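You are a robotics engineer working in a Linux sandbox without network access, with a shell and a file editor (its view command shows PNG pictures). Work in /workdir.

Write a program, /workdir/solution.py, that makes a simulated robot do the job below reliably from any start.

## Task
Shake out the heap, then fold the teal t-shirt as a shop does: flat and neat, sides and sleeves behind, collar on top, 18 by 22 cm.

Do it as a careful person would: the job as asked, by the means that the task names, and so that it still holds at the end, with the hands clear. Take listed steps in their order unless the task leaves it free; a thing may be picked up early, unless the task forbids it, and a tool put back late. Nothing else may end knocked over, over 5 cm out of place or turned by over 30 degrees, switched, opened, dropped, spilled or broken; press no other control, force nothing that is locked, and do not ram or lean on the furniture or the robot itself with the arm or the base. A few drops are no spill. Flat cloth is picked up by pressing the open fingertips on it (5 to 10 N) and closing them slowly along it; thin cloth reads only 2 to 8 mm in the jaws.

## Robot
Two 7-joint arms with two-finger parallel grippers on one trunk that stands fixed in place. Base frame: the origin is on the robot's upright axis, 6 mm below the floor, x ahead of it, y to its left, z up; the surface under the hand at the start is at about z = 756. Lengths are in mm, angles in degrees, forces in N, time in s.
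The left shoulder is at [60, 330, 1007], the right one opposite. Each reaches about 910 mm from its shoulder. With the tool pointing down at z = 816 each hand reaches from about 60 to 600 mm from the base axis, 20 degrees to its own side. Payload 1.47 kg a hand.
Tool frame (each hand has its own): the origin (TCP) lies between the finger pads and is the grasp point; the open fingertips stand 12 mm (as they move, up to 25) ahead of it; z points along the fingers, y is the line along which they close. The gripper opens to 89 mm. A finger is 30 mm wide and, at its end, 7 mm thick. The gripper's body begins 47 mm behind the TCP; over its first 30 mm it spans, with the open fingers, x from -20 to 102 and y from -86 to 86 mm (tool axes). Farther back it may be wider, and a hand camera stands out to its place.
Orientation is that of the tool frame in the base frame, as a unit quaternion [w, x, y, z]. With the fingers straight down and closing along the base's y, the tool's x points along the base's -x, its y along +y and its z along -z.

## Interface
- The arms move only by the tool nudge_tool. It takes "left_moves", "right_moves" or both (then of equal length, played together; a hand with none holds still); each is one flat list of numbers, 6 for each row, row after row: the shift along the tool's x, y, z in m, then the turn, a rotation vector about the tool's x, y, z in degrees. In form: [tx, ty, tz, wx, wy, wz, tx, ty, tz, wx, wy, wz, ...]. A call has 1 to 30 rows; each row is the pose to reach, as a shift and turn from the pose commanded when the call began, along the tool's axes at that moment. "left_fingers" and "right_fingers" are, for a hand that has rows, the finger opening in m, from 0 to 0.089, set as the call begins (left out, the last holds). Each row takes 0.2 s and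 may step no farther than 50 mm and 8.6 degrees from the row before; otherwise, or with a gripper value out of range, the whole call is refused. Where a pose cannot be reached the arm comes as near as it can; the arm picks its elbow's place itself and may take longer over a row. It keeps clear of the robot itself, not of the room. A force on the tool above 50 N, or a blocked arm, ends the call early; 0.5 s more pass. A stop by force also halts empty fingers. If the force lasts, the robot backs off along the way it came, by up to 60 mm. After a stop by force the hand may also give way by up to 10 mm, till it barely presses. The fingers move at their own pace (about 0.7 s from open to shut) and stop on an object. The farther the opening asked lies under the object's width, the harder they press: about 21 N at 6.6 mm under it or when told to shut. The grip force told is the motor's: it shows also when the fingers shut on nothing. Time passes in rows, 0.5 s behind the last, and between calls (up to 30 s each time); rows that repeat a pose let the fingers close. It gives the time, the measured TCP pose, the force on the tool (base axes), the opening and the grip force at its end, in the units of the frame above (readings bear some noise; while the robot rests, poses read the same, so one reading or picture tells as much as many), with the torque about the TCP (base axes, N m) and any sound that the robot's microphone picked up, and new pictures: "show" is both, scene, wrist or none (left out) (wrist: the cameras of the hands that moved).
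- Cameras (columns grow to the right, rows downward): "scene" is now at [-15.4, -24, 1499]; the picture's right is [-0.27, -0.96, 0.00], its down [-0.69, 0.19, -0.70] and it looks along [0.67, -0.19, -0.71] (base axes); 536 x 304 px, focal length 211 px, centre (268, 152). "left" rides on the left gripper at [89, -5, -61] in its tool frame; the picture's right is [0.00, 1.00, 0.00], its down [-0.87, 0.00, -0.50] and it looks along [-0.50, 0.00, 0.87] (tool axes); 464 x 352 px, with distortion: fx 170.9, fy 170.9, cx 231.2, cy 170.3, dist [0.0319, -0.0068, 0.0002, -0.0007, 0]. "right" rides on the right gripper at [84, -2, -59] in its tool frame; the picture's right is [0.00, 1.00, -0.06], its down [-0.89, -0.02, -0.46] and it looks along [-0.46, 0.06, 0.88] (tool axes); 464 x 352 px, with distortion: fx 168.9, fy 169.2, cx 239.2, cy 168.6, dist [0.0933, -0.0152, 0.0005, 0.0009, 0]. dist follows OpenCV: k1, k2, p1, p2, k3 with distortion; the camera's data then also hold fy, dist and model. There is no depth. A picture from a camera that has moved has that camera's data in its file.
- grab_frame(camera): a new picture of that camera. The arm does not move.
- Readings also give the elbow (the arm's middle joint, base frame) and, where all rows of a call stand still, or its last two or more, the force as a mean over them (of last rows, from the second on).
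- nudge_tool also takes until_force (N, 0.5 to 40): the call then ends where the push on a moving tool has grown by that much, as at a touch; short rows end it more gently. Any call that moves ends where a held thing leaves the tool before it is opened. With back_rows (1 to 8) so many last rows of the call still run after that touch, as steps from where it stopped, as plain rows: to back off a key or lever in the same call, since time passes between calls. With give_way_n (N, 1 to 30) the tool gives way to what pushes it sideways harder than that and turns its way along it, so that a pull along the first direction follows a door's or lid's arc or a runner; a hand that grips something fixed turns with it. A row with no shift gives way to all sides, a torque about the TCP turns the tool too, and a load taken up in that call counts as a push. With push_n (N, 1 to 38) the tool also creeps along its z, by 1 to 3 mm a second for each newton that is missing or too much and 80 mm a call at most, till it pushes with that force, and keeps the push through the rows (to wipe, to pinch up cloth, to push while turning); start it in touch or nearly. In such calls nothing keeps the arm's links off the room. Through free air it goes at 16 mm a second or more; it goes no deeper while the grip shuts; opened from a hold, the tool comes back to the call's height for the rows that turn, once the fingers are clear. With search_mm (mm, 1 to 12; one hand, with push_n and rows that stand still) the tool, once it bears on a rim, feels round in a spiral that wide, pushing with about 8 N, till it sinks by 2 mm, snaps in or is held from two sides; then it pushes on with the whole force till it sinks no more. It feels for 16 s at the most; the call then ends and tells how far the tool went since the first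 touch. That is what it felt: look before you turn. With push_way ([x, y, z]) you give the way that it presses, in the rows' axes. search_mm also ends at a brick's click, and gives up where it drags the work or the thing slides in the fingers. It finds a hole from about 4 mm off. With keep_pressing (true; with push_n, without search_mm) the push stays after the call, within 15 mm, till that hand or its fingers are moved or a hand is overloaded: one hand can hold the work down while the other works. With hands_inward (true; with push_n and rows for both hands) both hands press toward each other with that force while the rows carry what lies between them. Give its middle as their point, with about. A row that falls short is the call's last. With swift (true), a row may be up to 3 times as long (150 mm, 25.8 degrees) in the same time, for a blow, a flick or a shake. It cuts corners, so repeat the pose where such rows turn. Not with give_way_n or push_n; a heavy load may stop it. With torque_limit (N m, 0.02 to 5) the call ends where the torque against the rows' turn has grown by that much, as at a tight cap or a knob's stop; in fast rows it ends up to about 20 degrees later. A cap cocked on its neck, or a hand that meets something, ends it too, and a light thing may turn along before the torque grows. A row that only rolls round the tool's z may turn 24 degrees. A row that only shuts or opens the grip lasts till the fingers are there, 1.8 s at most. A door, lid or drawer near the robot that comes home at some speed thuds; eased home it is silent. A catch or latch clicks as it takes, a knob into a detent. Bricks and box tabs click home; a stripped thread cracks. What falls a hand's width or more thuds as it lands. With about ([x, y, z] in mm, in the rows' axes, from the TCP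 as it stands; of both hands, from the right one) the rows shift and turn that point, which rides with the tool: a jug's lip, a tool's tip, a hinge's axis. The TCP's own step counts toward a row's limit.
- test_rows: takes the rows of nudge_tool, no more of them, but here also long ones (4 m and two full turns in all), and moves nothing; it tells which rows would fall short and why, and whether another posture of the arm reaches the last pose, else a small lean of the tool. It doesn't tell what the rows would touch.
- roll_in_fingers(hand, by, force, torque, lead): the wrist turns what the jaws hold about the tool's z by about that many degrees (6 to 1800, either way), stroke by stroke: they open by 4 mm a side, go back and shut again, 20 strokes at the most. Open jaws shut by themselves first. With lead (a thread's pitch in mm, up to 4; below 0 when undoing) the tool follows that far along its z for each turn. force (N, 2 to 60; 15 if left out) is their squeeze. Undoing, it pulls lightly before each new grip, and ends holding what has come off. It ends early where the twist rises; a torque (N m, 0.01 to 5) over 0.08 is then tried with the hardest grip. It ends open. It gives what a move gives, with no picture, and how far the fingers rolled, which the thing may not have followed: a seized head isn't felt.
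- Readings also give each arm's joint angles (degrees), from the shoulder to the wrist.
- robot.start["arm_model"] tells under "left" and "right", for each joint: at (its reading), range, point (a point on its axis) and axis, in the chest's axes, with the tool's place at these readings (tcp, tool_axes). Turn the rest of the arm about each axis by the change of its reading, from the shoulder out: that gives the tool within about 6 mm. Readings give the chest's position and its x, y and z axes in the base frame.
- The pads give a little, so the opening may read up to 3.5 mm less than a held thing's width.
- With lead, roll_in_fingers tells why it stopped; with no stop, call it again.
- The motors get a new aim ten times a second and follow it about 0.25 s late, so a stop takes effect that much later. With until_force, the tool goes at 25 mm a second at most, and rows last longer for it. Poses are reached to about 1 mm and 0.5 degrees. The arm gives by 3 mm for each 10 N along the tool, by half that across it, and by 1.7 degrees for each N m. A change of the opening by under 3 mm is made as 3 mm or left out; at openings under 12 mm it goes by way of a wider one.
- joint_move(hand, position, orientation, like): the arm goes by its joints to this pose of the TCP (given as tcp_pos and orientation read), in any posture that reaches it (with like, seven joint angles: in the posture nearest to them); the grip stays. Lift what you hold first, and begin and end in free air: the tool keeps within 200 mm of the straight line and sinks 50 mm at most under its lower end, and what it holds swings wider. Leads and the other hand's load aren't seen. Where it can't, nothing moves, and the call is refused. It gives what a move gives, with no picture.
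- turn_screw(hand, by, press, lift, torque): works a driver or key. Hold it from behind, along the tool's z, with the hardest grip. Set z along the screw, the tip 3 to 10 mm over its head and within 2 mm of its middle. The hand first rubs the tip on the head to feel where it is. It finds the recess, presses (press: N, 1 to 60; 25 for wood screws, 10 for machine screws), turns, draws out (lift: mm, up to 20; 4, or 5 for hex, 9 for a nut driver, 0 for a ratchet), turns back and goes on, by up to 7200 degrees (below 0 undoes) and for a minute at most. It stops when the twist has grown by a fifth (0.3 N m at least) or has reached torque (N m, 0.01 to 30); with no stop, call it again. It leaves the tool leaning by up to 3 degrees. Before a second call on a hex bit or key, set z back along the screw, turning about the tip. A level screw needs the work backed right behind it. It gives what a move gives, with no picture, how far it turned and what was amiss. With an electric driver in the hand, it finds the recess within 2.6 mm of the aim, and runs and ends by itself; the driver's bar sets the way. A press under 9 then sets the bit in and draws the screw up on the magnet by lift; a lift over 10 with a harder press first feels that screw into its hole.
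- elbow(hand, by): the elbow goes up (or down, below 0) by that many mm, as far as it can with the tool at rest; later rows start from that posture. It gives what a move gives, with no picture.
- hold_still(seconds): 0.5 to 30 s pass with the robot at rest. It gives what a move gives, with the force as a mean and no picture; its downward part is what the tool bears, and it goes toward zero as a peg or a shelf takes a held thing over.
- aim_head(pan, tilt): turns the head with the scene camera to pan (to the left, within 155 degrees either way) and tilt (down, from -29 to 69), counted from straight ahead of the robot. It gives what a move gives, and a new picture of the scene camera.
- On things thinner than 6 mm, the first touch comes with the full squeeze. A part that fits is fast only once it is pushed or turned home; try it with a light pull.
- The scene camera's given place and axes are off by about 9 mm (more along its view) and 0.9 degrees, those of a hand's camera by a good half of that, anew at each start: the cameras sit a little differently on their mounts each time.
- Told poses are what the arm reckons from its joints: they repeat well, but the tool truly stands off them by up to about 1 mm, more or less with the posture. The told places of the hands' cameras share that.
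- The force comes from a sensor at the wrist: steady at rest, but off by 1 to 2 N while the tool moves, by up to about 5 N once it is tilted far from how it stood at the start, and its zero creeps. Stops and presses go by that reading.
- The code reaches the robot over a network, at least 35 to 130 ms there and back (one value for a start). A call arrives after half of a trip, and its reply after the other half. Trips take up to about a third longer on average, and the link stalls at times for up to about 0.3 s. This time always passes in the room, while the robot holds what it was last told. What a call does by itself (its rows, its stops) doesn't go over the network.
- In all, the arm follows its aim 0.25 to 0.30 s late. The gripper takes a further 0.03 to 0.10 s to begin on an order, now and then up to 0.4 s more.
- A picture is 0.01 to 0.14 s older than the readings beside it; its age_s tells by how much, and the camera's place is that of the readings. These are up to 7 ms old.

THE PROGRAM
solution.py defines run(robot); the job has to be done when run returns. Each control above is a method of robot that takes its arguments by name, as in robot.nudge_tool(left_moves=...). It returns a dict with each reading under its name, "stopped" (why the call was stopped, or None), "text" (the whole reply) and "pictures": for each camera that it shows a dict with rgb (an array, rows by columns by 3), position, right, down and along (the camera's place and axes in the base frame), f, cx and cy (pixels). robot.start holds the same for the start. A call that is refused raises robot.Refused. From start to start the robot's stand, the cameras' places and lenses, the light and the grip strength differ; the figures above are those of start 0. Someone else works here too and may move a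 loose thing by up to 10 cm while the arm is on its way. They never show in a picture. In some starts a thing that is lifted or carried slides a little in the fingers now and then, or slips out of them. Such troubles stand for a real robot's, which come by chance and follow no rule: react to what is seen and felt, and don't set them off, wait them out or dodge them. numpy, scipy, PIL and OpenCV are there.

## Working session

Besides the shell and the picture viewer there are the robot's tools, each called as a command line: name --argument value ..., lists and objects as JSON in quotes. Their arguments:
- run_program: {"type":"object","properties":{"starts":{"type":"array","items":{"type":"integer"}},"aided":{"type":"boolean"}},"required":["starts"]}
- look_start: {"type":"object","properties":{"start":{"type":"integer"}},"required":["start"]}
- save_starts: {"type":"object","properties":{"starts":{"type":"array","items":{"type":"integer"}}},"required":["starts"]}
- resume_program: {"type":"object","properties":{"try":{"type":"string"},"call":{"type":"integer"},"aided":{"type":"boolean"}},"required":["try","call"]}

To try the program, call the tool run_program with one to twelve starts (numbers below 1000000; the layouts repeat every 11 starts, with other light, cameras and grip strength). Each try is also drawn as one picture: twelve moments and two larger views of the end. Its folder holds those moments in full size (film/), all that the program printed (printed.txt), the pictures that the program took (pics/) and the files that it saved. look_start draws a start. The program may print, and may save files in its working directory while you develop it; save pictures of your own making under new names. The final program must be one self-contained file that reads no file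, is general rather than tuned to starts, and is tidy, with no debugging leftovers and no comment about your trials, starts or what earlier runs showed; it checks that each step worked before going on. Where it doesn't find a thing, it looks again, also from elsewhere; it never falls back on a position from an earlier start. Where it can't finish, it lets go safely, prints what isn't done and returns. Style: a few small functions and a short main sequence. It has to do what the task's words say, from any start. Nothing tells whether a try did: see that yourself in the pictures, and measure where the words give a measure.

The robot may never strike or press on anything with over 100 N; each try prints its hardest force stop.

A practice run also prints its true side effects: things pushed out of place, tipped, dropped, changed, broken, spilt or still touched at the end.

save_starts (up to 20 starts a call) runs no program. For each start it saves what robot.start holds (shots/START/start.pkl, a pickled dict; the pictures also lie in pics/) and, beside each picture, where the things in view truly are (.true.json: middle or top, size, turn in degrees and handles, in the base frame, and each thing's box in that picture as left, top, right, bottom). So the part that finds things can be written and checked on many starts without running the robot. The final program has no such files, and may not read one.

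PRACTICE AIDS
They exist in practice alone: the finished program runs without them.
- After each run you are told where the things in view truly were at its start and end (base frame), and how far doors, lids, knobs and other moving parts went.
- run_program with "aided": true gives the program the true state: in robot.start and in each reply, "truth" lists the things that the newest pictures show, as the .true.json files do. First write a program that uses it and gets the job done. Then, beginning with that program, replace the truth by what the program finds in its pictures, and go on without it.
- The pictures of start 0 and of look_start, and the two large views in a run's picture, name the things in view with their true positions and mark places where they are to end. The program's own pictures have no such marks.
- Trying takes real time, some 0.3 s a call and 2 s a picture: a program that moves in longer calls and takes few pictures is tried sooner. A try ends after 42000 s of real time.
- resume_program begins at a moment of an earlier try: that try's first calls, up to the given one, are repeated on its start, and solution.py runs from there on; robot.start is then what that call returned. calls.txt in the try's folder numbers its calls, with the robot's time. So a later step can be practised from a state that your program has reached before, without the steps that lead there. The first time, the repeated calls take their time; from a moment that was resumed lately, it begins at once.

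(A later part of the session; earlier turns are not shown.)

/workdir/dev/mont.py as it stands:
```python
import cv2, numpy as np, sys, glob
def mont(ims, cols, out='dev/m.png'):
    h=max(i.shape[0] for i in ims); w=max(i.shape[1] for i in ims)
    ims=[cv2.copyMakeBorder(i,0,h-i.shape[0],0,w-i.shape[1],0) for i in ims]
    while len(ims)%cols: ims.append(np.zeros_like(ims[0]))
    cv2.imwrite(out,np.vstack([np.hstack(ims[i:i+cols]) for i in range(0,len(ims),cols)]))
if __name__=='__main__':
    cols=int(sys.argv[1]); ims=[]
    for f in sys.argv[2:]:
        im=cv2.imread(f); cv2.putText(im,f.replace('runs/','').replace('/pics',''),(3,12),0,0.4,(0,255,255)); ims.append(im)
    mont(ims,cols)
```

```bash
cd /workdir && cat src/2_vision.py src/3_shape.py
```

```text
# ---------------------------------------------------------------- pictures

CELL = 2.0
ORIGIN = np.array([120.0, -560.0])
GRID = ORIGIN + CELL * np.stack(np.mgrid[:470, :560], -1)


def at_height(xy, z):
    return np.concatenate([xy, np.full_like(xy[..., :1], z)], -1)


class View:
    """A picture with its camera; for a hand's camera also the fingers that hide a part of it."""

    def __init__(self, picture, hand=None, tcp=None, tool=None, width=OPEN):
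        self.picture, self.hand, self.tcp, self.tool, self.width = picture, hand, tcp, tool, width

    def camera(self, mount):
        """The camera's place and axes, corrected by a shift and turn of its mount."""
        axes = np.column_stack([self.picture[k] for k in ("right", "down", "along")])
        turn = Rotation.from_rotvec(mount[3:], degrees=True).as_matrix()
        return self.picture["position"] + axes @ mount[:3], axes @ turn

    def sample(self, points, mount):
        """The colours at a grid of points, and which of them are in sight."""
        pic = self.picture
        eye, axes = self.camera(mount)
        rays = (points - eye) @ axes
        x, y = (rays[..., k] / np.maximum(rays[..., 2], 1.0) for k in (0, 1))
        k1, k2, p1, p2, k3 = pic["dist"] if pic.get("dist") is not None else np.zeros(5)
        r2 = np.minimum(x * x + y * y, 3.0)
        gain = 1 + k1 * r2 + k2 * r2 ** 2 + k3 * r2 ** 3
        u = pic["cx"] + pic["f"] * (x * gain + 2 * p1 * x * y + p2 * (r2 + 2 * x * x))
        v = pic["cy"] + pic.get("fy", pic["f"]) * (y * gain + p1 * (r2 + 2 * y * y) + 2 * p2 * x * y)
        rows, columns = pic["rgb"].shape[:2]
        seen = (r2 < 3) & (u > 1) & (u < columns - 2) & (v > 1) & (v < rows - 2)
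        if self.hand:
            start, way = (eye - self.tcp) @ self.tool, (points - eye) @ self.tool
            cross = start + way * (20 - start[2]) / np.maximum(way[..., 2:], 1.0)
            seen &= (cross[..., 0] > 24) | (np.abs(cross[..., 1]) < self.width / 2 - 10)
        rgb = cv2.remap(pic["rgb"].astype(np.float32), u.astype(np.float32), v.astype(np.float32), cv2.INTER_LINEAR)
        return rgb, seen

    def drift(self, xy, z, mount):
        """How a point of the table's picture moves for each mm and degree by which the mount is changed."""
        eye, axes = self.camera(mount)
        ray, columns = (np.r_[xy, z] - eye) @ axes, []
        for change in np.eye(6):
            eye, axes = self.camera(mount + 0.1 * change)
            way = axes @ ray
            columns.append((eye[:2] + way[:2] * (z - eye[2]) / way[2] - xy) / 0.1)
        return np.column_stack(columns)


def tealness(rgb):
    cool = (rgb[..., 1] + rgb[..., 2]) / 2
    return (cool - rgb[..., 0]) / (cool + rgb[..., 0] + 20)


def bright_patches(rgb):
    """Where a picture is much brighter than the teal cloth in it, in every colour."""
    teal = tealness(rgb) > 0.15
    if not teal.any():
        return teal
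    return (tealness(rgb) < 0.1) & (rgb > np.minimum(np.median(rgb[teal], axis=0) * [1.6, 1.05, 1.05], 215)).all(-1)


def biggest(mask):
    labels, count = ndimage.label(mask)
    return labels == 1 + np.argmax(np.bincount(labels.ravel())[1:]) if count else mask


class Table:
    """The free part of the table's top: a rectangle found as the stretch of one colour ahead of the robot."""

    def __init__(self, views):
        self.z = ROUGH_TABLE_Z
        colours, weights = 0.0, 1e-6
        for view in views:
            rgb, seen = view.sample(at_height(GRID, self.z), np.zeros(6))
            seen &= ~ndimage.binary_dilation(tealness(rgb) > 0.12, iterations=6)
            logs = np.log(rgb + 10)
            logs -= np.median(logs[seen & (np.linalg.norm(GRID - [500, 0], axis=-1) < 220)], axis=0)
            colours, weights = colours + logs * seen[..., None], weights + seen[..., None]
        colours = colours / weights
        brightness = colours.mean(-1)
        strange = np.minimum(np.abs(brightness) / 0.8 + np.abs(colours[..., 0] - colours[..., 2]) / 0.3, 1.5)
        found = [self.edges(strange, angle) for angle in np.arange(-15.0, 15.1, 1.0)]
        _, self.angle, self.near, self.far, self.right, self.left = max(found)

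    @staticmethod
    def edges(strange, angle):
        along, across = np.arange(130.0, 1050.0, CELL), np.arange(-540.0, 540.0, CELL)
        cells = (turned(np.stack(np.meshgrid(along, across, indexing="ij"), -1), angle) - ORIGIN) / CELL
        image = ndimage.map_coordinates(strange, np.moveaxis(cells, -1, 0), order=1, mode="nearest")
        ahead = ndimage.gaussian_filter1d(image[:, np.abs(across) < 230].mean(1), 2, order=1)
        beside = ndimage.gaussian_filter1d(image[np.abs(along - 560) < 220].mean(0), 2, order=1)
        steps = [(-ahead * (along < 450), along), (ahead * (along > 650), along),
                 (-beside * (across < -150), across), (beside * (across > 150), across)]
        return (sum(step.max() for step, _ in steps), angle, *(at[np.argmax(step)] for step, at in steps))

    def margin(self, xy):
        """How far inside the free top these points lie."""
        along, across = np.moveaxis(turned(np.asarray(xy, float), -self.angle), -1, 0)
        return np.minimum.reduce([along - self.near, self.far - along, across - self.right, self.left - across])

    def spot(self, depth, aside=0.0):
        """The point this far in from the near edge, and this far to the left of the middle."""
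        return turned(np.array([self.near + depth, (self.left + self.right) / 2 + aside]), self.angle)


def grain_shifts(first, second, half=22, reach=12):
    """Matches patches of wood grain between two pictures of the table: place, shift and its weight."""
    for i, j in itertools.product(range(40, GRID.shape[0] - 40, 30), range(40, GRID.shape[1] - 40, 30)):
        patch, area = (image[i - r:i + r, j - r:j + r] for image, r in ((first, half), (second, half + reach)))
        if np.isnan(patch).any() or np.isnan(area).any():
            continue
        score = cv2.matchTemplate(area, patch, cv2.TM_CCOEFF_NORMED)
        a, b = np.unravel_index(np.argmax(score), score.shape)
        if score[a, b] < 0.4 or min(a, b) == 0 or max(a, b) == 2 * reach:
            continue
        s = score[a - 1:a + 2, b - 1:b + 2].astype(float)
        twist = (s[0, 2] + s[2, 0] - s[0, 0] - s[2, 2]) / 4
        bend = np.array([[2 * s[1, 1] - s[0, 1] - s[2, 1], twist], [twist, 2 * s[1, 1] - s[1, 0] - s[1, 2]]])
        if np.linalg.eigvalsh(bend)[0] > 0.002:
            fine = np.linalg.solve(bend, [(s[2, 1] - s[0, 1]) / 2, (s[1, 2] - s[1, 0]) / 2])
            yield GRID[i, j], CELL * (np.array([a, b]) - reach + fine), np.linalg.cholesky(bend).T


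def fit_mounts(views, table):
    """The corrections to both hand cameras under which their pictures of the table agree."""
    mounts, spread = np.zeros((2, 6)), np.tile([5, 5, 5, 0.5, 0.5, 0.5], 2)
    for _ in range(2):
        grains, rows, wanted = [], [], []
        for view in views:
            rgb, seen = view.sample(at_height(GRID, table.z), mounts[HANDS.index(view.hand)])
            seen &= (table.margin(GRID) > 15) & ~ndimage.binary_dilation(tealness(rgb) > 0.05, iterations=15)
            logs = np.log(rgb.mean(-1) + 10)
            grain = cv2.GaussianBlur(logs, (0, 0), 0.8) - cv2.GaussianBlur(logs, (0, 0), 5)
            grains.append(np.where(seen, grain, np.nan).astype(np.float32))
        for a, b in itertools.combinations(range(len(views)), 2):
            for xy, shift, weight in grain_shifts(grains[a], grains[b]):
                row = np.zeros((2, 2, 6))
                for view, sign in ((views[a], 1), (views[b], -1)):
                    k = HANDS.index(view.hand)
                    row[:, k] += sign * view.drift(xy, table.z, mounts[k])
                rows += list(weight @ row.reshape(2, 12))
                wanted += list(weight @ shift)
        if len(rows) < 60:
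            break
        rows, wanted, change = np.array(rows), np.array(wanted), np.zeros(12)
        for tolerance in (4, 2, 1, 0.5, 0.3, 0.2, 0.2):
            trust = 3 / np.hypot(1, (rows @ change - wanted) / tolerance)
            change = np.linalg.lstsq(np.vstack([rows * trust[:, None], np.diag(1 / spread)]),
                                     np.r_[wanted * trust, -mounts.ravel() / spread], rcond=None)[0]
        mounts += change.reshape(2, 6)
        print("cal", len(rows), np.median(np.abs(wanted)).round(3), np.median(np.abs(rows @ change - wanted)).round(3), mounts.round(1).tolist())  # DEV
    return dict(zip(HANDS, mounts))


# ---------------------------------------------------------------- the shirt's outline
# Pattern coordinates in mm: along the shirt from its middle toward the collar, and across it.

HALF_OUTLINE = np.array([[201, 0], [204, 30], [214, 53], [204, 63], [168, 137], [95, 249], [15, 197],
                         [30, 157], [-218, 157], [-218, 0]], float)
SLEEVE_TIP, HEM_CORNER = HALF_OUTLINE[[5, 8]]
OUTLINE = np.vstack([HALF_OUTLINE, HALF_OUTLINE[-2:0:-1] * [1, -1]])


def resample(loop, count):
    loop = np.vstack([loop, loop[:1]])
    run = np.r_[0, np.cumsum(np.linalg.norm(np.diff(loop, axis=0), axis=1))]
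    at = np.linspace(0, run[-1], count, endpoint=False)
    return np.column_stack([np.interp(at, run, loop[:, k]) for k in (0, 1)])


class Region:
    """A mask on a grid of CELL mm that tells how far points lie outside it (below 0: inside)."""

    def __init__(self, mask, origin=ORIGIN):
        self.mask, self.origin = mask, np.asarray(origin, float)
        self.points = self.origin + CELL * np.argwhere(mask)
        out, inside = ndimage.distance_transform_edt(~mask), ndimage.distance_transform_edt(mask)
        self.field = CELL * np.where(mask, 0.5 - inside, out - 0.5)

    def outside(self, points):
        cells = np.moveaxis((np.asarray(points) - self.origin) / CELL, -1, 0)
        return ndimage.map_coordinates(self.field, cells.reshape(2, -1), order=1, mode="nearest").reshape(cells.shape[1:])

    def tip(self, near, way, radius=45.0):
        """The point near this one that sticks out farthest in this direction."""
        around = self.points[np.linalg.norm(self.points - near, axis=1) < radius]
        if not len(around):
            raise Failed("the cloth isn't where it was expected")
        return around[np.argsort(around @ way)[-5:]].mean(0)

    def corner(self, point, radius=45.0):
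        """The direction in which the cloth points at this spot of its rim, and how sharply (0: straight, 1: a spike)."""
        around = self.points[np.linalg.norm(self.points - point, axis=1) < radius]
        return unit(point - around.mean(0)), 1 - 2 * len(around) * CELL ** 2 / (np.pi * radius ** 2)

    def rim(self, count):
        loops, _ = cv2.findContours(self.mask.astype(np.uint8), cv2.RETR_EXTERNAL, cv2.CHAIN_APPROX_NONE)
        return resample(self.origin + CELL * max(loops, key=len)[:, 0, ::-1], count)


def pattern_region():
    mask = np.zeros((400, 400), np.uint8)
    cv2.fillPoly(mask, [np.round((OUTLINE[:, ::-1] + 399) / CELL * 16).astype(np.int32)], 1, shift=4)
    return Region(mask > 0, (-400, -400))


PATTERN = pattern_region()
PATTERN_RIM = resample(OUTLINE, 120)
NO_CREASE = 1000.0
CREASE_TAKES = 12.0


class Lie:
    """How the shirt lies: its middle, the collar's bearing, its size, and one crease in the pattern."""

    def __init__(self, x, y, axis, size=1.0, crease_at=NO_CREASE, crease_way=0.0):
        self.middle, self.axis, self.size = np.array([x, y]), axis, size
        self.crease_at, self.normal = crease_at, toward(crease_way)

    def beyond(self, points):
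        return points @ self.normal - self.crease_at

    def mirrored(self, points):
        return points - (2 * self.beyond(points) - CREASE_TAKES)[..., None] * self.normal

    def folded(self, points):
        return np.where(self.beyond(points)[..., None] > 0, self.mirrored(points), points)

    def on_table(self, points):
        return self.middle + self.size * turned(self.folded(np.asarray(points, float)), self.axis)

    def in_pattern(self, points):
        return turned(points - self.middle, -self.axis) / self.size

    def outside(self, points):
        layers = np.minimum(PATTERN.outside(points), PATTERN.outside(self.mirrored(points)))
        return np.maximum(layers, self.beyond(points))

    def misfit(self, cloth, rim):
        return np.r_[self.outside(self.in_pattern(rim)), np.maximum(cloth.outside(self.on_table(PATTERN_RIM)), 0)]

    def locate(self, cloth, point):
        """Where this point of the pattern lies, going by the edge beside it; None if it's covered or astray."""
        if abs(self.beyond(point)) < 25 or PATTERN.outside(self.mirrored(point)) < 12:
            return None
        beside = np.linalg.norm(PATTERN_RIM - point, axis=1) < 50
        edge = self.on_table(PATTERN_RIM[beside & (self.beyond(PATTERN_RIM) * np.sign(self.beyond(point)) > 25)])
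        fit = optimize.least_squares(lambda shift: np.r_[cloth.outside(edge + shift), 0.3 * shift], [1.0, 1.0])
        print("  locate", point, fit.x.round(), np.abs(fit.fun).mean().round(1))  # DEV
        if np.linalg.norm(fit.x) > 35 or np.abs(fit.fun).mean() > 7:
            return None
        return self.on_table(point) + fit.x


def near_sleeve(points):
    return (np.abs(points[:, 1]) > 135) & (points[:, 0] > -45)


def refined(cloth, guess, sleeves=1.0):
    """The lie near this guess that fits the cloth's outline best, with this weight on the sleeves."""
    rim = cloth.rim(120)
    weights = np.where(near_sleeve(np.vstack([Lie(*guess).in_pattern(rim), PATTERN_RIM])), sleeves, 1.0)
    bounds = np.array([[-np.inf] * 6, [np.inf] * 6])
    bounds[:, 3] = 0.9, 1.1
    fit = optimize.least_squares(lambda p: np.r_[weights * Lie(*p).misfit(cloth, rim), 300 * (p[3] - 1)], guess,
                                 bounds=bounds, loss="soft_l1", f_scale=3, max_nfev=20, x_scale=[5, 5, 1, 0.02, 5, 1])
    lie = Lie(*fit.x)
    lie.values, lie.error, lie.worst = fit.x, np.abs(fit.fun).sum() / len(rim), np.abs(fit.fun[:-1]).max()
    return lie


def fit_lie(cloth, creases):
    """The lie that fits the cloth's outline best, given some (place, way) that a crease may have."""
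    axes, centre, guesses = np.arange(0.0, 360.0, 10.0), cloth.points.mean(0), []
    spun = turned(cloth.rim(40)[None] - centre, -axes[:, None])
    grid = np.stack(np.mgrid[-400:400:16.0, -400:400:16.0], -1).reshape(-1, 2)
    for crease in creases:
        lie = Lie(0, 0, 0, 1, *crease)
        middle = grid[lie.outside(grid) < 0].mean(0)
        errors = np.minimum(np.abs(lie.outside(spun + middle)), 40).mean(1)
        guesses += [(errors[k], [*(centre - turned(middle, axes[k])), axes[k], 1.0, *crease])
                    for k in np.argsort(errors)[:4]]
    return min((refined(cloth, guess) for _, guess in sorted(guesses)[:20]), key=lambda lie: lie.error)


FLAT = [(NO_CREASE, 0.0)]
ONE_CREASE = [(at, way) for at in range(0, 200, 25) for way in range(0, 360, 10)]
```

```bash
cd /workdir && cat src/4_bench.py src/5_spread.py
```

```text
# ---------------------------------------------------------------- looking and gripping at the table

class Bench:
    """The arms at the table: measures the table and the cameras, then finds and grips the cloth."""

    def __init__(self, robot):
        self.arms = arms = Arms(robot)
        self.mounts = {camera: np.zeros(6) for camera in (*HANDS, None)}
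        views = [arms.as_view(hand, robot.start["pictures"][hand]) for hand in HANDS]
        arms.move({hand: place(hand, [450, 210 * SIDE[hand]], 980, -90 * SIDE[hand]) for hand in HANDS})
        views += [arms.view(hand) for hand in HANDS]
        arms.move(self.lookouts([500, 0], ROUGH_TABLE_Z))
        views += [arms.view(hand) for hand in HANDS]
        self.table = Table(views)
        self.table.z = self.feel_height(self.cloth_in(views[-2:]))
        self.mounts.update(fit_mounts(views, self.table))
        arms.call("aim_head", pan=0, tilt=50)

    @staticmethod
    def lookouts(xy, table_z):
        return {hand: place(hand, [xy[0] - 30, xy[1] + 150 * SIDE[hand]], table_z + 410, 0, (22, 0)) for hand in HANDS}

    def feel_height(self, cloth):
        spots = {hand: self.table.spot(200, 220 * SIDE[hand]) for hand in HANDS}
        hand = max(HANDS, key=lambda h: cloth.outside(spots[h]) if cloth else 0)
        self.arms.move({hand: place(hand, spots[hand], ROUGH_TABLE_Z + 50)})
        self.arms.move({hand: place(hand, spots[hand], ROUGH_TABLE_Z - 25)}, step=45, until_force=3)
        if not self.arms.state["stopped"]:
            raise Failed("the table wasn't felt")
        return self.arms.position(hand)[2] - tip_depth(OPEN)

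    def cloth_in(self, views, height=4.0):
        """The part of the table that all these views show as cloth, or None."""
        cloth, teal, white, known = (np.full(GRID.shape[:2], value) for value in (True, False, False, False))
        top = self.table.margin(GRID)
        for view in views:
            rgb, seen = view.sample(at_height(GRID, self.table.z + height), self.mounts[view.hand])
            surely = seen & (tealness(rgb) > 0.14) & (top > -40)
            fringe = ndimage.binary_dilation(surely, iterations=2) & (tealness(rgb) > 0.04)
            printed = bright_patches(rgb) & seen & (top > 0) & ndimage.binary_closing(surely | ~seen, iterations=25)
            cloth &= ndimage.binary_fill_holes(ndimage.binary_closing(fringe | printed, iterations=2)) | ~seen
            teal, white, known = teal | surely, white | printed, known | seen
        mask = biggest(ndimage.binary_opening(cloth & known, iterations=1))
        if (mask & teal).sum() * CELL ** 2 < 1500:
            return None
        region = Region(mask)
        region.whole = known[ndimage.binary_dilation(mask, iterations=3)].all()
        region.print_area = (white & (region.field < -6)).sum() * CELL ** 2
        return region

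    def way_up(self):
        """Stations that take the hands up from the table, and then each to its own side."""
        height = {hand: max(self.table.z + 170, self.arms.position(hand)[2]) for hand in HANDS}
        lifted = apart({hand: self.arms.raised(hand, height[hand] - self.arms.position(hand)[2]) for hand in HANDS})
        return lifted, {hand: place(hand, [x, SIDE[hand] * max(SIDE[hand] * y, 200)], z, heading)
                        for hand, (x, y, z, heading, _, _) in lifted.items()}

    def survey(self, about=None, tag="survey"):
        """Lifts the empty hands and looks down with both, from further places if the cloth isn't wholly seen."""
        arms, views = self.arms, []
        places = [self.table.spot(270) if about is None else about, self.table.spot(400, -120),
                  self.table.spot(400, 120), self.table.spot(170, 120), self.table.spot(170, -120)]
        for xy in places:
            arms.move(*self.way_up(), self.lookouts(xy, self.table.z), fingers=dict.fromkeys(HANDS, OPEN))
            views += [arms.view(hand) for hand in HANDS]
            cloth = self.cloth_in(views)
            if cloth and cloth.whole:
                break
        keep(self, tag, views)  # DEV
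        if not cloth:
            raise Failed("the shirt isn't to be seen on the table")
        return cloth

    def touching(self, hand, xy, heading, width):
        """The pose in which the opened fingertips just about touch cloth on the table."""
        pose = place(hand, xy, self.table.z + 25, heading)
        pose[2] = self.table.z + tip_depth(width, np.linalg.norm(pose[4:])) + 3
        return pose

    def pinch(self, hand, pose, width, meanwhile=None):
        """Sets the open fingertips down at this pose, and shuts them while they press on the table."""
        above = [place(hand, pose, pose[2] + up, pose[3]) for up in (130, 35)]
        self.arms.move({hand: above[0], **(meanwhile or {})}, {hand: above[1]}, {hand: pose}, fingers={hand: width})
        say(self, "over")  # DEV
        self.arms.grip({hand: 0}, push_n=6)
        say(self, "pinched")  # DEV
        self.arms.check_hold(hand)

    def pinch_two(self, grips, width, targets=()):
        """Pinches at two (point, closing direction); the hand that is in the other's way goes first and leans aside."""
        plans = []
        for order in itertools.permutations(range(2)):
            options = [[self.touching(hand, grips[k][0], heading, width) for heading in jaw_headings(hand, *grips[k])]
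                       for hand, k in zip(HANDS, order)]
            for pair in itertools.product(*options):
                poses = dict(zip(HANDS, pair))
                cost = awkwardness(poses)
                if len(targets):
                    cost += awkwardness(apart({hand: place(hand, targets[k], poses[hand][2], poses[hand][3])
                                               for hand, k in zip(HANDS, order)}), gap=20)
                for first in HANDS:
                    aside = apart(poses, free=[first], gap=30)
                    plans.append((cost + awkwardness(aside, gap=30), first, order, poses, aside[first]))
        _, first, order, poses, aside = min(plans, key=lambda plan: plan[0])
        print("plan", round(_), first, order, aside.round())  # DEV
        aside[2] = max(aside[2], self.table.z + lowest(aside, 0) + 3)
        self.pinch(first, poses[first], width, {OTHER[first]: parked(OTHER[first])})
        self.pinch(OTHER[first], poses[OTHER[first]], width, {first: aside})
        return dict(zip(HANDS, order))

    def let_go(self, *hands, width=40.0):
        """Opens the hands and draws them back along their fingers."""
        arms = self.arms
        arms.grip(dict.fromkeys(hands, width))
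        arms.move({hand: arms.pose(hand) - np.r_[arms.tool(hand).apply([0, 0, 45]), 0, 0, 0] for hand in hands})


def awkwardness(poses, gap=-np.inf):
    """A cost for two poses: leaning hands, twisted wrists, long reaches, and arms nearer each other than the gap."""
    cost = 10 * max(0, gap - clearance(poses))
    for hand, pose in poses.items():
        twist = abs(pose[3] - azimuth(hand, pose))
        reach = np.linalg.norm(pose[:2] - SHOULDER[hand][:2])
        cost += np.linalg.norm(pose[4:]) + twist / 20 + 10 * max(0, twist - 160) + reach / 20
    return cost


def jaw_headings(hand, xy, closing):
    """The headings within the wrist's range at which the fingers close along this direction, the easiest first."""
    out = azimuth(hand, xy)
    turns = sorted(wrap(bearing(closing) + np.array([90, -90]) - out), key=abs)
    return [out + turn for turn in turns if abs(turn) < 155]


# ---------------------------------------------------------------- shaking out and spreading

MIRROR = np.array([1.0, -1.0])
DIAGONAL = np.linalg.norm(SLEEVE_TIP - HEM_CORNER * MIRROR)


def best_corner(cloth, merit):
    """The spot of the cloth's rim that has most merit, sharp corners counting extra."""
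    rim = cloth.rim(200)
    return rim[np.argmax(merit(rim) + 80 * np.array([cloth.corner(point)[1] for point in rim]))]


def pinch_corner(bench, hand, rough, merit, meanwhile=None):
    """Looks closely from above a corner that is roughly known, and pinches its very tip."""
    arms, z = bench.arms, bench.table.z
    heading = azimuth(hand, rough)
    arms.move(meanwhile or {}, {hand: place(hand, rough - 50 * toward(heading), z + 230, heading)}, fingers={hand: OPEN})
    view = arms.view(hand)
    keep(bench, "close", [view])  # DEV
    cloth = bench.cloth_in([view], 6)
    if not cloth or cloth.outside(rough) > 50:
        raise Failed("the corner isn't where it was seen")
    tip = best_corner(cloth, lambda rim: merit(rim) - 5 * np.maximum(np.linalg.norm(rim - rough, axis=1) - 45, 0))
    way, _ = cloth.corner(tip)
    spot = tip - 15 * way
    if bench.table.margin(spot) < 25:
        raise Failed("the corner is too near the table's edge")
    bench.pinch(hand, bench.touching(hand, spot, jaw_headings(hand, spot, turned(way, 90))[0], 50), 50)


def pick_up(bench, cloth):
    """Takes the cloth by a sharp corner that is easy to reach; tells with which hand."""
    centre = cloth.points.mean(0)

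    def merit(rim):
        reach = np.min([np.linalg.norm(rim - SHOULDER[hand][:2], axis=1) for hand in HANDS], axis=0)
        return (0.2 * np.linalg.norm(rim - centre, axis=1) - np.maximum(reach - 680, 0)
                - 3 * np.maximum(60 - bench.table.margin(rim), 0))

    rough = best_corner(cloth, merit)
    hand = "left" if rough[1] > 0 else "right"
    pinch_corner(bench, hand, rough, merit, {OTHER[hand]: parked(OTHER[hand])})
    return hand


def shake_and_lay(bench, hand):
    """Lets the cloth hang from one hand, shakes it, and draws it out lengthwise across the table."""
    arms, table, side, other = bench.arms, bench.table, SIDE[hand], OTHER[hand]
    top = place(hand, table.spot(290, -40 * side), table.z + 630)
    top = leaned_out(hand, top, 65 - np.linalg.norm(top[4:]))
    arms.move({h: arms.raised(h, max(0, table.z + 200 - arms.position(h)[2])) for h in HANDS}, {other: parked(other), hand: top})
    low = top - [0, 0, 125, 0, 0, 0]
    arms.move(*[{hand: pose} for pose in (low, top, top, low, top, top)], step=140)
    arms.check_hold(hand)
    arms.move({hand: place(hand, table.spot(290, -190 * side), table.z + 550)},
              {hand: place(hand, table.spot(250, 300 * side), table.z + 50, -side * 60)}, step=90)
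    say(bench, "laid")  # DEV
    arms.check_hold(hand)


def find_tail(bench, hand):
    """The end of the laid cloth that lies farthest from the hand which holds it, and the merit that chose it."""
    held = bench.arms.position(hand)[:2]
    view = bench.arms.view("scene")
    keep(bench, "laid", [view])  # DEV
    cloth = bench.cloth_in([view], 8)
    if not cloth:
        raise Failed("the laid cloth isn't to be seen")

    def merit(rim):
        return np.linalg.norm(rim - held, axis=1)

    return best_corner(cloth, merit), merit


def between_hands(bench, span, headings):
    """Gives a function for poses in which both hands hold an edge of this length across the table."""
    def station(depth, height, lean_back=0.0, lean_in=0.0):
        poses = {}
        for hand in HANDS:
            xy = bench.table.spot(depth, SIDE[hand] * span / 2)
            lean = turned(np.array([lean_back, -SIDE[hand] * lean_in]), bench.table.angle)
            poses[hand] = place(hand, xy, bench.table.z + height, headings[hand], lean)
            poses[hand][2] = max(poses[hand][2], bench.table.z + lowest(poses[hand], 40) + 8)
        return apart(poses)
    return station


def hang_between(bench, drop, slack=90.0):
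    """Lifts the cloth with both hands and draws it taut between them."""
    arms = bench.arms
    line = (arms.position("left") - arms.position("right"))[:2]
    turn = wrap(90 + bench.table.angle - bearing(line))
    headings = {hand: np.clip(arms.pose(hand)[3] + turn, -120 - 15 * SIDE[hand], 120 - 15 * SIDE[hand]) for hand in HANDS}
    span = np.linalg.norm(line)
    arms.move(apart({hand: arms.raised(hand, 150) for hand in HANDS}),
              between_hands(bench, span - 25, headings)(290, drop + 60))
    arms.move(between_hands(bench, span + slack, headings)(290, drop + 60), step=45, until_force=2.5)
    arms.check_hold(*HANDS)
    span = np.linalg.norm(arms.position("left") - arms.position("right"))
    say(bench, "taut %d" % span)  # DEV
    return span, between_hands(bench, span - 8, headings)


def lay_down(bench, station, drop, start, end, *lean):
    """Sweeps the hanging cloth down onto the table, from one distance to its near edge to another."""
    bench.arms.move(station(start, drop + 45), station(end - np.sign(end - start) * 30, 70, *lean), station(end, 0, *lean), step=90)
    say(bench, "down")  # DEV
    bench.arms.check_hold(*HANDS)
    bench.let_go(*HANDS)


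def shake_out(bench, cloth):
    """Passes the cloth from hand to hand by its lowest corner till its diagonal is held; lays it down so."""
    arms, hand = bench.arms, pick_up(bench, cloth)
    for turn in range(5):
        shake_and_lay(bench, hand)
        tail, merit = find_tail(bench, hand)
        if merit(tail[None])[0] < 0.75 * DIAGONAL:
            bench.let_go(hand)
            arms.move({hand: arms.raised(hand, 110)})
            pinch_corner(bench, OTHER[hand], tail, merit, {hand: parked(hand)})
        else:
            pinch_corner(bench, OTHER[hand], tail, merit)
            span, station = hang_between(bench, 330)
            if span > 0.89 * DIAGONAL or turn >= 3:
                return lay_down(bench, station, 330, 470, 110, 25, 30)
            bench.let_go(hand)
        hand = OTHER[hand]
    raise Failed("the shirt doesn't hang open")


def print_faces_robot(bench):
    left, right = (bench.arms.position(hand) for hand in HANDS)
    across, down = np.meshgrid(np.linspace(-0.25, 1.25, 120), np.linspace(-60, 380, 120))
    view = bench.arms.view("scene")
    keep(bench, "hanging", [view])  # DEV
    rgb, _ = view.sample(left + across[..., None] * (right - left) - down[..., None] * [0, 0, 1], np.zeros(6))
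    inside = ndimage.binary_erosion(ndimage.binary_fill_holes(tealness(rgb) > 0.14), iterations=2)
    print("print share", (bright_patches(rgb) & inside).mean(), inside.mean())  # DEV
    return (bright_patches(rgb) & inside).mean() > 0.008


def spread_by(bench, lie, hold):
    """Lifts the shirt by two points of its edge and lays it down on its face."""
    spots, points, closings = zip(*hold)
    ways = [unit(lie.on_table(point + way) - lie.on_table(point)) for point, way in zip(points, closings)]
    bench.pinch_two(list(zip(spots, ways)), 40)
    heights = (OUTLINE - points[0]) @ turned(unit(points[1] - points[0]), 90)
    edge, drop = sorted([heights.max(), -heights.min()])
    _, station = hang_between(bench, drop, slack=30)
    if print_faces_robot(bench):
        turns_over = spots[0][0] + spots[1][0] > 2 * lie.middle[0]
        lay_down(bench, station, drop, min(drop + edge + 110, 560), 45 + edge, 50 if turns_over or edge < 30 else 0)
    else:
        lay_down(bench, station, drop, 10, 45 + drop)


def find_hold(lie, cloth):
    """Two free points by which the shirt will hang open: each one's spot, pattern point and closing direction."""
    def first_free(choices, mirror):
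        for point, closing in np.array(choices, float) * mirror:
            spot = lie.locate(cloth, point)
            if spot is not None:
                return spot, point, closing
        return None

    shoulder = [(point, (0.85, 0.53)) for point in ((130, 174), (141, 157), (153, 138), (171, 100))]
    sleeve, waist = [(SLEEVE_TIP - (3, 15), (0.2, 1))], [(HEM_CORNER + (18, -11), (0, 1))]
    hem = [(HEM_CORNER + (11, -18), (1, 0))]
    pairs = [((shoulder, 1), (shoulder, MIRROR)), ((sleeve, 1), (waist, 1)), ((sleeve, MIRROR), (waist, MIRROR)),
             ((hem, 1), (hem, MIRROR))]
    if VARIANT["hold"] == "side" and lie.crease_at > 500: pairs = pairs[1:3] + pairs  # DEV
    for pair in pairs:
        hold = [first_free(*end) for end in pair]
        if all(hold):
            return hold
    return None


def body_is_flat(lie, cloth):
    """Whether the outline is that of the pattern, sleeves aside, and in the pattern's proportions."""
    def slenderness(points):
        return np.sum(np.abs(points[:, 1]) < 120) / max(1, np.sum(np.abs(points[:, 0] + 110) < 45))

    print("  slender", round(slenderness(lie.in_pattern(cloth.points)) / slenderness(PATTERN.points), 3))  # DEV
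    return (lie.error < 3.5 and lie.worst < 16
            and abs(slenderness(lie.in_pattern(cloth.points)) / slenderness(PATTERN.points) - 1) < 0.03)


def sleeve_fault(lie, cloth):
    return cloth.outside(lie.on_table(PATTERN_RIM[near_sleeve(PATTERN_RIM)])).max()


def spread(bench):
    """Brings the shirt to lie flat on its face, and tells how it lies."""
    allowed = 25
    for _ in range(9):
        cloth = bench.survey()
        flat = refined(cloth, fit_lie(cloth, FLAT).values, sleeves=0)
        lie = fit_lie(cloth, ONE_CREASE)
        print("fit", *["%.1f %.1f size %.3f axis %.0f crease %.0f %.0f |" % (l.error, l.worst, l.size, l.axis, l.crease_at, bearing(l.normal)) for l in (flat, lie)], "print", cloth.print_area, "sleeve", round(sleeve_fault(flat, cloth)))  # DEV
        if body_is_flat(flat, cloth):
            if VARIANT['hold'] == 'side' and not VARIANT.get('did'): VARIANT['did'] = 1; allowed = 0  # DEV
            if cloth.print_area < 800 and sleeve_fault(flat, cloth) < allowed:
                return flat, cloth
            lie, allowed = flat, allowed + 35
        if bench.arms.state['clock'] > 150: break  # DEV
        try:
            hold = lie.error < 10 and find_hold(lie, cloth)
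            if hold:
                spread_by(bench, lie, hold)
            else:
                shake_out(bench, cloth)
        except Failed as trouble:
            print("Trying again:", trouble)
            put_down(bench)
    raise Failed("the shirt could not be spread flat")


def put_down(bench):
    """Lowers whatever is still held to the table, and lets go."""
    arms, table = bench.arms, bench.table
    holding = [hand for hand in HANDS if 0.8 < arms.width(hand) < 30]
    if len(holding) == 1 and arms.position(holding[0])[2] > table.z + 120:
        hand = holding[0]
        arms.move({OTHER[hand]: parked(OTHER[hand])}, {hand: place(hand, table.spot(280), arms.position(hand)[2])},
                  {hand: place(hand, table.spot(250, 150 * SIDE[hand]), table.z + 80)})
    elif len(holding) == 2:
        arms.move(apart({hand: place(hand, arms.position(hand), table.z + 80, arms.pose(hand)[3]) for hand in HANDS}))
    bench.let_go(*HANDS)
```

```bash
cd /workdir && cat src/6_fold.py dev/hooks.py dev/variant.py dev/build.sh
```

```text
# ---------------------------------------------------------------- folding

WIDTH, LENGTH = 180.0, 220.0


def fold_over(bench, grips, targets, width, rest_height):
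    """Pinches two points, carries them in an arc to their targets and lets go."""
    arms, z = bench.arms, bench.table.z
    which = bench.pinch_two(grips, width, targets)
    start = {hand: arms.pose(hand) for hand in HANDS}
    stations = []
    for angle in (25, 50, 75, 100, 125, 150, 180):
        part, rise = (1 - toward(angle)[0]) / 2, toward(angle)[1]
        poses = {}
        for hand in HANDS:
            way = targets[which[hand]] - start[hand][:2]
            height = z + 27 + part * rest_height + VARIANT["arc"] * rise * np.linalg.norm(way) / 2
            poses[hand] = place(hand, start[hand][:2] + part * way, height, start[hand][3], -VARIANT["roll"] * part * unit(way))
            poses[hand][2] = max(height, z + lowest(poses[hand], 35) + 3 + part * rest_height)
        stations.append(apart(poses))
    arms.move(*stations, step=90)
    say(bench, "folded")  # DEV
    keep(bench, "placed", [arms.view("scene")])  # DEV
    arms.check_hold(*HANDS)
    bench.let_go(*HANDS, width=35)


def fold_side(bench, lie, cloth, side, crease):
    """Folds one side and its sleeve onto the back, so that the folded edge lies this far from the middle line."""
    along, out = toward(lie.axis), side * toward(lie.axis + 90)
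    grips, targets = [], []
    for corner, sticks_out, inset in ((HEM_CORNER, (-1, 1), VARIANT["hem_inset"]), (SLEEVE_TIP, (0.2, 1), VARIANT["sleeve_inset"])):
        way = unit(sticks_out[0] * along + sticks_out[1] * out)
        tip = cloth.tip(lie.middle + lie.size * (corner[0] * along + corner[1] * out), way)
        grips.append((tip + inset[0] * along + inset[1] * out, out if VARIANT["across"] else turned(way, 90)))
        a, c = lie.size * corner + inset
        targets.append(lie.middle + a * along + (2 * crease - c + VARIANT["takes"]) * out)
    print("side", side, grips, targets)  # DEV
    fold_over(bench, grips, targets, VARIANT["fold_width"], 14)


def extent(cloth, axis):
    """The middle of the rectangle that the cloth fills along this axis, its length and its width."""
    points = turned(cloth.points, -axis)
    cells = np.round((points - points.min(0)) / 10).astype(int)
    ends = points[:, 0].min(), points[:, 0].max()
    sides = [np.median([pick(points[cells[:, 0] == k, 1]) for k in np.unique(cells[:, 0])]) for pick in (min, max)]
    return turned(np.array([np.mean(ends), np.mean(sides)]), axis), ends[1] - ends[0], sides[1] - sides[0]


def fold_in_half(bench, cloth, axis):
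    """Turns the collar's end of the strip over onto the hem's end."""
    middle, length, width = extent(cloth, axis)
    along, grips, targets = toward(axis), [], []
    inset = VARIANT["top_inset"]
    for side in (1, -1):
        out = side * toward(axis + 90)
        way = unit(along + out)
        tip = cloth.tip(middle + (length / 2 - 15) * along + width / 2 * out, way)
        spot = tip + inset[0] * along + inset[1] * out
        grips.append((spot, [along, out, way][VARIANT["top_way"]]))
        below_collar = length / 2 - (spot - middle) @ along
        targets.append(middle + (below_collar - length / 2) * along + (width / 2 + inset[1]) * out)
    print("half", middle, length, width, grips, targets)  # DEV
    fold_over(bench, grips, targets, VARIANT["fold_width"], 25)


def fold(bench, lie, cloth):
    fold_side(bench, lie, cloth, 1, WIDTH / 2)
    cloth = bench.survey(lie.middle, "side1")
    lie = refined(cloth, [*lie.middle, lie.axis, lie.size, WIDTH / 2, 90], sleeves=0)
    print("after side 1", lie.error, lie.middle, lie.axis, lie.size, lie.crease_at, bearing(lie.normal))  # DEV
    fold_side(bench, lie, cloth, -1, np.clip(WIDTH - lie.crease_at * lie.size, 70, 110))
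    cloth = bench.survey(lie.middle, "side2")
    fold_in_half(bench, cloth, lie.axis)
    cloth = bench.survey(lie.middle, "half")
    print("end", extent(cloth, lie.axis))  # DEV


def run(robot):
    bench = Bench(robot)
    choose_variant(bench)  # DEV
    try:
        fold(bench, *spread(bench))
    except Failed as trouble:
        print("Not done:", trouble)
        put_down(bench)
        bench.survey()


import pickle, time
_LOG = open("log.txt", "w", buffering=1); _T0 = time.time(); _N = [0]
def print(*a):
    _LOG.write(" ".join(str(x) for x in a) + "\n")
def say(bench, tag):
    a = bench.arms; s = a.state
    print(f"{tag:9s} t {s['clock']} r {time.time()-_T0:.0f}", *[f"| {h[0]} {a.pose(h).round().astype(int).tolist()} w {s[h+'_width']} F {s[h+'_wrist_force']}" for h in HANDS])
def keep(bench, tag, views):
    _N[0] += 1
    s = {k: v for k, v in bench.arms.state.items() if k != "pictures"}
    print(f"KEEP {_N[0]:02d}_{tag} t {s['clock']}", [(t["lies_open"], t["top_z"]) for t in s.get("truth") or [] if "lies_open" in t])
    pickle.dump(dict(views=[v.__dict__ for v in views], mounts=bench.mounts, table=bench.table.__dict__, state=s), open(f"k{_N[0]:02d}_{tag}.pkl", "wb"))
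def note_call(a):
    if a.state.get("stopped") and "as much as was asked" not in a.state["stopped"]:
        print("STOPPED", a.state["clock"], a.state["stopped"])
    for line in a.state["text"].split("\n"):
        if line and ":" not in line[:24] and "joints allow" not in line and "as much as was asked" not in line:
            print("   >>", a.state["clock"], line[:220])
def note_path(a, paths):
    n = max(map(len, paths.values()))
    c = [clearance({h: paths[h][i] if h in paths else a.pose(h) for h in HANDS}) for i in range(n)]
    if min(c) < 10:
        i = int(np.argmin(c)); print("TIGHT", a.state["clock"], round(min(c)), i, n, [(paths[h][i] if h in paths else a.pose(h)).round().tolist() for h in HANDS])
def note_end(a, paths, options):
    for h in paths:
        e = a.pose(h) - paths[h][-1]
        if "until_force" not in options and (np.linalg.norm(e[:3]) > 9 or np.linalg.norm(e[3:]) > 4):
            print("SHORT", a.state["clock"], h, e.round(), paths[h][-1].round(), a.state[h + "_joint angles"])

VARIANT = {}
def choose_variant(bench):
    x = bench.arms.robot.start["left_tcp_pos"][0]
    starts = [362.2,432.0,397.6,416.5,369.3,409.7,399.1,347.7,375.7,438.8,411.8,446.4]
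    n = int(np.argmin(np.abs(np.array(starts) - x)))
    VARIANT.update(hold=["side", "shoulders"][n % 2])
    VARIANT.update([dict(across=True, hem_inset=(18, -10), sleeve_inset=(-3, -14), top_inset=(-8, -20), fold_width=36, takes=25),
                    dict(across=False, hem_inset=(10, -10), sleeve_inset=(-3, -15), top_inset=(-12, -12), fold_width=50, takes=12)][n // 2 % 2])
    VARIANT.update(arc=0.75, roll=[50, 0, 30][n // 4])
    VARIANT.update([dict(top_way=0, top_inset=(-12, -20)), dict(top_way=1, top_inset=(-20, -12)), dict(top_way=2, top_inset=(-13, -13))][n % 3])
    print("VARIANT", n, VARIANT)
#!/bin/bash
cd /workdir
if [ "$1" = final ]; then cat src/*.py | grep -v '# DEV$' > solution.py
else cat src/*.py dev/hooks.py dev/variant.py $@ > solution.py; fi
```

```bash
cd /workdir && ls runs/007_start5 runs/006_start5 runs/008_start1; cat dev/sum.py dev/v.py dev/mock.py dev/ed.py; nproc; free -g | head -2
```

```text
runs/006_start5:
calls.txt
film.png
k01_survey.pkl
k02_close.pkl
k03_laid.pkl
k04_close.pkl
k05_survey.pkl
k06_hanging.pkl
k07_survey.pkl
k08_hanging.pkl
k09_survey.pkl
k10_hanging.pkl
k11_survey.pkl
k12_hanging.pkl
k13_survey.pkl
k14_hanging.pkl
k15_survey.pkl
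log.txt
printed.txt
solution.py

runs/007_start5:
calls.txt
film.png
k01_survey.pkl
k02_close.pkl
k03_laid.pkl
k04_close.pkl
k05_survey.pkl
k06_survey.pkl
k07_survey.pkl
k08_survey.pkl
k09_survey.pkl
k10_survey.pkl
k11_survey.pkl
k12_survey.pkl
k13_survey.pkl
log.txt
printed.txt
solution.py

runs/008_start1:
calls.txt
film.png
log.txt
printed.txt
solution.py
import sys,re,glob
run=sys.argv[1]; sel=sys.argv[2:]
for d in sorted(glob.glob(f'/workdir/runs/{run}_start*'),key=lambda d:int(d.split('start')[1])):
    n=d.split('start')[1]
    if sel and n not in sel: continue
    out=[]
    for l in open(d+'/log.txt'):
        w=l.split()
        if not w: continue
        if w[0]=='KEEP':
            if not re.search('close|hanging|placed',w[1]):
                o=re.search(r'\[\((\S+),',l); out.append(f"{w[1].replace('_survey','')}@{float(w[3]):.0f}({o.group(1) if o else ''})")
        elif w[0]=='pinched': out.append('p'+'/'.join(x for x in re.findall(r' w (\S+)',l) if float(x)<25))
        elif w[0]=='taut': out.append('T'+w[1])
        elif w[0]=='down': out.append('D')
        elif w[0]=='folded': out.append('FOLD')
        elif w[0] in('Trying','Not'): out.append('!'+l.strip().split(':',1)[1].strip()[:48]+'!')
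        elif w[0] in('TIGHT','SHORT','STOPPED'): out.append(w[0][:2]+':'+w[2][:1 if w[0]=='SHORT' else 14])
        elif w[0]=='end': out.append('END '+re.sub(r'np.float64|array','',l[4:].strip())[:70])
    print(n+':',' '.join(o for i,o in enumerate(out) if i==0 or o not in out[max(0,i-2):i] or o[0]!='S')[:600])
"""usage: v.py COLS [-s scale] [-b x0,x1,y0,y1] [-raw] [-i viewindex] pkl-globs...  -> dev/m.png (top views, far = up)"""
import sys, pickle, glob, re, numpy as np, cv2
sys.path.insert(0,'/workdir/dev')
from mont import mont
exec(''.join(l for f in sorted(glob.glob('/workdir/src/*.py')) for l in open(f) if not l.rstrip().endswith('# DEV')))
def load(f):
    k=pickle.load(open(f,'rb')); b=Bench.__new__(Bench); b.mounts=k['mounts']; b.table=Table.__new__(Table); b.table.__dict__.update(k['table'])
    b.views=[View(**v) for v in k['views']]; b.state=k['state']; b.truth=([t for t in k['state'].get('truth') or [] if 'lies_open' in t] or [None])[0]
    return b
def top(b,box,s,idx=None,h=4):
    X,Y=np.meshgrid(np.arange(box[1],box[0],-s),np.arange(box[3],box[2],-s),indexing='ij'); P=at_height(np.stack([X,Y],-1),b.table.z+h)
    acc=0; w=1e-9
    for v in (b.views if idx is None else [b.views[idx]]):
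        rgb,seen=v.sample(P,b.mounts[v.hand]); d=np.linalg.norm(P-v.picture['position'],axis=-1); ww=seen*(1000/d)**12
        acc=acc+rgb*ww[...,None]; w=w+ww[...,None]*1.0
    return np.ascontiguousarray(np.clip(acc/w,0,255).astype(np.uint8)[:,:,::-1])
def pxf(box,s): return lambda p:(int(round((box[3]-p[1])/s)),int(round((box[1]-p[0])/s)))
def label(f): return re.sub(r'.*runs/(\d+)_start','\\1 s',f).replace('.pkl','').replace('/',' ')
def tile(f,box=(180,800,-380,380),s=2.0,idx=None,raw=False):
    b=load(f)
    if raw: im=np.ascontiguousarray(b.views[idx or 0].picture['rgb'][:,:,::-1])
    else:
        im=top(b,box,s,idx); px=pxf(box,s)
        if b.truth:
            for n,c in zip('hHsSn',b.truth['own_corners']+[b.truth['neck']]):
                cv2.circle(im,px(c),2,(0,0,255),-1); cv2.putText(im,n,px(c),0,0.5,(0,0,255))
    cv2.putText(im,label(f),(3,14),0,0.5,(0,255,255))
    return im
def files(pats):
    key=lambda f:[int(x) for x in re.findall(r'\d+',f)]
    return [f for p in pats for f in sorted(glob.glob(p if p.startswith('/') else '/workdir/runs/'+p),key=key)]
if __name__=='__main__':
    a=sys.argv[1:]; cols=int(a.pop(0)); kw={}
    while a[0].startswith('-'):
        o=a.pop(0)
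        if o=='-s': kw['s']=float(a.pop(0))
        if o=='-b': kw['box']=[float(x) for x in a.pop(0).split(',')]
        if o=='-i': kw['idx']=int(a.pop(0))
        if o=='-raw': kw['raw']=True
    mont([tile(f,**kw) for f in files(a)],cols,'/workdir/dev/m.png')
"""Kinematic dry run: scripted cloth shapes rendered into the cameras."""
import sys, os, pickle, copy, numpy as np, cv2
from scipy.spatial.transform import Rotation as Ro
os.makedirs('/tmp/mock',exist_ok=True); os.chdir('/tmp/mock')
G={}; exec(open('/workdir/solution.py').read(),G)
start=int(sys.argv[1]); face=int(sys.argv[2])
class Robot:
    class Refused(Exception): pass
    def __init__(s):
        s.start=pickle.load(open(f'/workdir/shots/{start}/start.pkl','rb')); s.st=copy.deepcopy(s.start); s.shape=None; s.white=None
        s.mount={}
        for h in G['HANDS']:
            p=s.start['pictures'][h]; R=s.R(h).as_matrix(); s.mount[h]={k:R.T@(p[k]-(np.array(s.st[h+'_tcp_pos']) if k=='position' else 0)) for k in ('position','right','down','along')}
    def R(s,h): return Ro.from_quat(np.roll(s.st[h+'_orientation'],-1))
    def nudge_tool(s,**k):
        s.st=dict(s.st); s.st['stopped']=None; s.st['text']=''; n=0
        for h in G['HANDS']:
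            if h+'_moves' not in k: assert h+'_fingers' not in k; continue
            rows=np.array(k[h+'_moves']).reshape(-1,6); assert 1<=len(rows)<=30 and n in (0,len(rows)); n=len(rows); m=3 if k.get('swift') else 1
            prev=np.zeros(6)
            for r in rows:
                assert np.linalg.norm(r[:3]-prev[:3])<=0.05*m,r-prev
                assert np.degrees((Ro.from_rotvec(prev[3:],degrees=True).inv()*Ro.from_rotvec(r[3:],degrees=True)).magnitude())<=8.6*m,(r,prev)
                prev=r
            R=s.R(h); p=np.array(s.st[h+'_tcp_pos']); d=R.apply(r[:3]*1000)
            if k.get('until_force'):
                s.st['stopped']='as much as was asked'; d=d*0.3
                if d[2]<-5: d[2]=768-p[2]
            old=G['bearing'](G['leaning'](-lean(R)).apply(R.apply([1,0,0])))-G['azimuth'](h,p)
            j=list(s.st[h+'_joint angles'])
            for r in rows:
                R2=R*Ro.from_rotvec(r[3:],degrees=True); new=G['bearing'](G['leaning'](-lean(R2)).apply(R2.apply([1,0,0])))-G['azimuth'](h,p+R.apply(r[:3]*1000))
                j[6]+=G['SIDE'][h]*G['wrap'](new-old); old=new
                if abs(j[6])>160: print('J7',h,j[6],s.st['clock'])
            s.st[h+'_joint angles']=j
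            s.st[h+'_tcp_pos']=list(p+d); s.st[h+'_orientation']=list(np.roll(R2.as_quat(),1))
            if h+'_fingers' in k: s.st[h+'_width']=max(k[h+'_fingers']*1000,4)
        s.st['clock']=round(s.st['clock']+0.6+0.2*n+(1.7 if k.get('push_n') else 0),1)
        return s.st
    def aim_head(s,**k): return s.st
    def hold_still(s,**k): return s.st
    def grab_frame(s,camera):
        p=dict(s.start['pictures'][camera]); p['dist']=None
        if camera!='scene':
            R=s.R(camera).as_matrix()
            for k,v in s.mount[camera].items(): p[k]=R@v+(np.array(s.st[camera+'_tcp_pos']) if k=='position' else 0)
        H,W=p['rgb'].shape[:2]; v,u=np.mgrid[:H,:W]
        d=p['along']+((u-p['cx'])/p['f'])[...,None]*p['right']+((v-p['cy'])/p.get('fy',p['f']))[...,None]*p['down']
        xy=(p['position']+d*((758-p['position'][2])/np.minimum(d[...,2:],-1e-3)))[...,:2]
        im=np.full((H,W,3),(60,55,50),np.uint8); im[(np.abs(xy[...,1])<400)&(np.abs(xy[...,0]-580)<350)]=(170,130,90)
        im[s.shape(xy)]=(70,140,145)
        if s.white is not None: im[s.white(xy)]=(220,220,220)
        p['rgb']=im; return dict(s.st,pictures={camera:p})
def lean(R):
    z=R.apply([0,0,1]); return np.degrees(np.arccos(np.clip(-z[2],-1,1)))*G['unit'](z[:2])
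r=Robot()
blob=lambda c,a,b:(lambda xy:np.abs(xy[...,0]-c[0])/a+np.abs(xy[...,1]-c[1])/b<1)
def lie(*p):
    l=G['Lie'](*p); return lambda xy:l.outside(l.in_pattern(xy))<0
r.shape=blob((600,-220),110,100)
def after(name,fn):
    f=G[name]
    def g(*a,**k):
        out=f(*a,**k); fn(*a); return out
    G[name]=g
cnt=dict(lay=0,down=0,fold=0); ax=(180 if face else 0) if start%2 else (106 if face else -106); tw=G['toward'](ax); tn=G['toward'](ax+90)
def laid(b,h,*a):
    cnt['lay']+=1; p=b.arms.position(h); L=300 if cnt['lay']==1 else 500; r.shape=blob((p[0],p[1]-G['SIDE'][h]*L/2),90,L/2)
def down(*a):
    cnt['down']+=1; r.shape=lie(420,-20,-38,1,66,222) if cnt['down']==1 else lie(510,0,ax,1)
def folded(*a):
    cnt['fold']+=1
    strip=lambda lo,hi:(lambda xy:(np.abs((xy-[510,0])@tn)<90)&((xy-[510,0])@tw>lo)&((xy-[510,0])@tw<hi))
    r.shape=[lie(510,0,ax,1,90,90),strip(-215,210),strip(-215,5)][min(cnt['fold'],3)-1]
    if cnt['fold']==3: r.white=blob(np.array([510,0])-tw*90,50,50)
after('shake_and_lay',laid); after('lay_down',down); after('fold_over',folded)
f0=G['print_faces_robot']; G['print_faces_robot']=lambda b:(f0(b),face)[1]
G['run'](r)
print(open('log.txt').read())
def sub(f,a,b,n=1):
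    f='/workdir/'+f; s=open(f).read(); assert s.count(a)>=1,(f,a); open(f,'w').write(s.replace(a,b,n))
def between(f,a,b,new):
    f='/workdir/'+f; s=open(f).read(); i=s.index(a); j=s.index(b,i) if b else len(s); open(f,'w').write(s[:i]+new+s[j:])
2
               total        used        free      shared  buff/cache   available
Mem:               3           0           3           0           0           3
```

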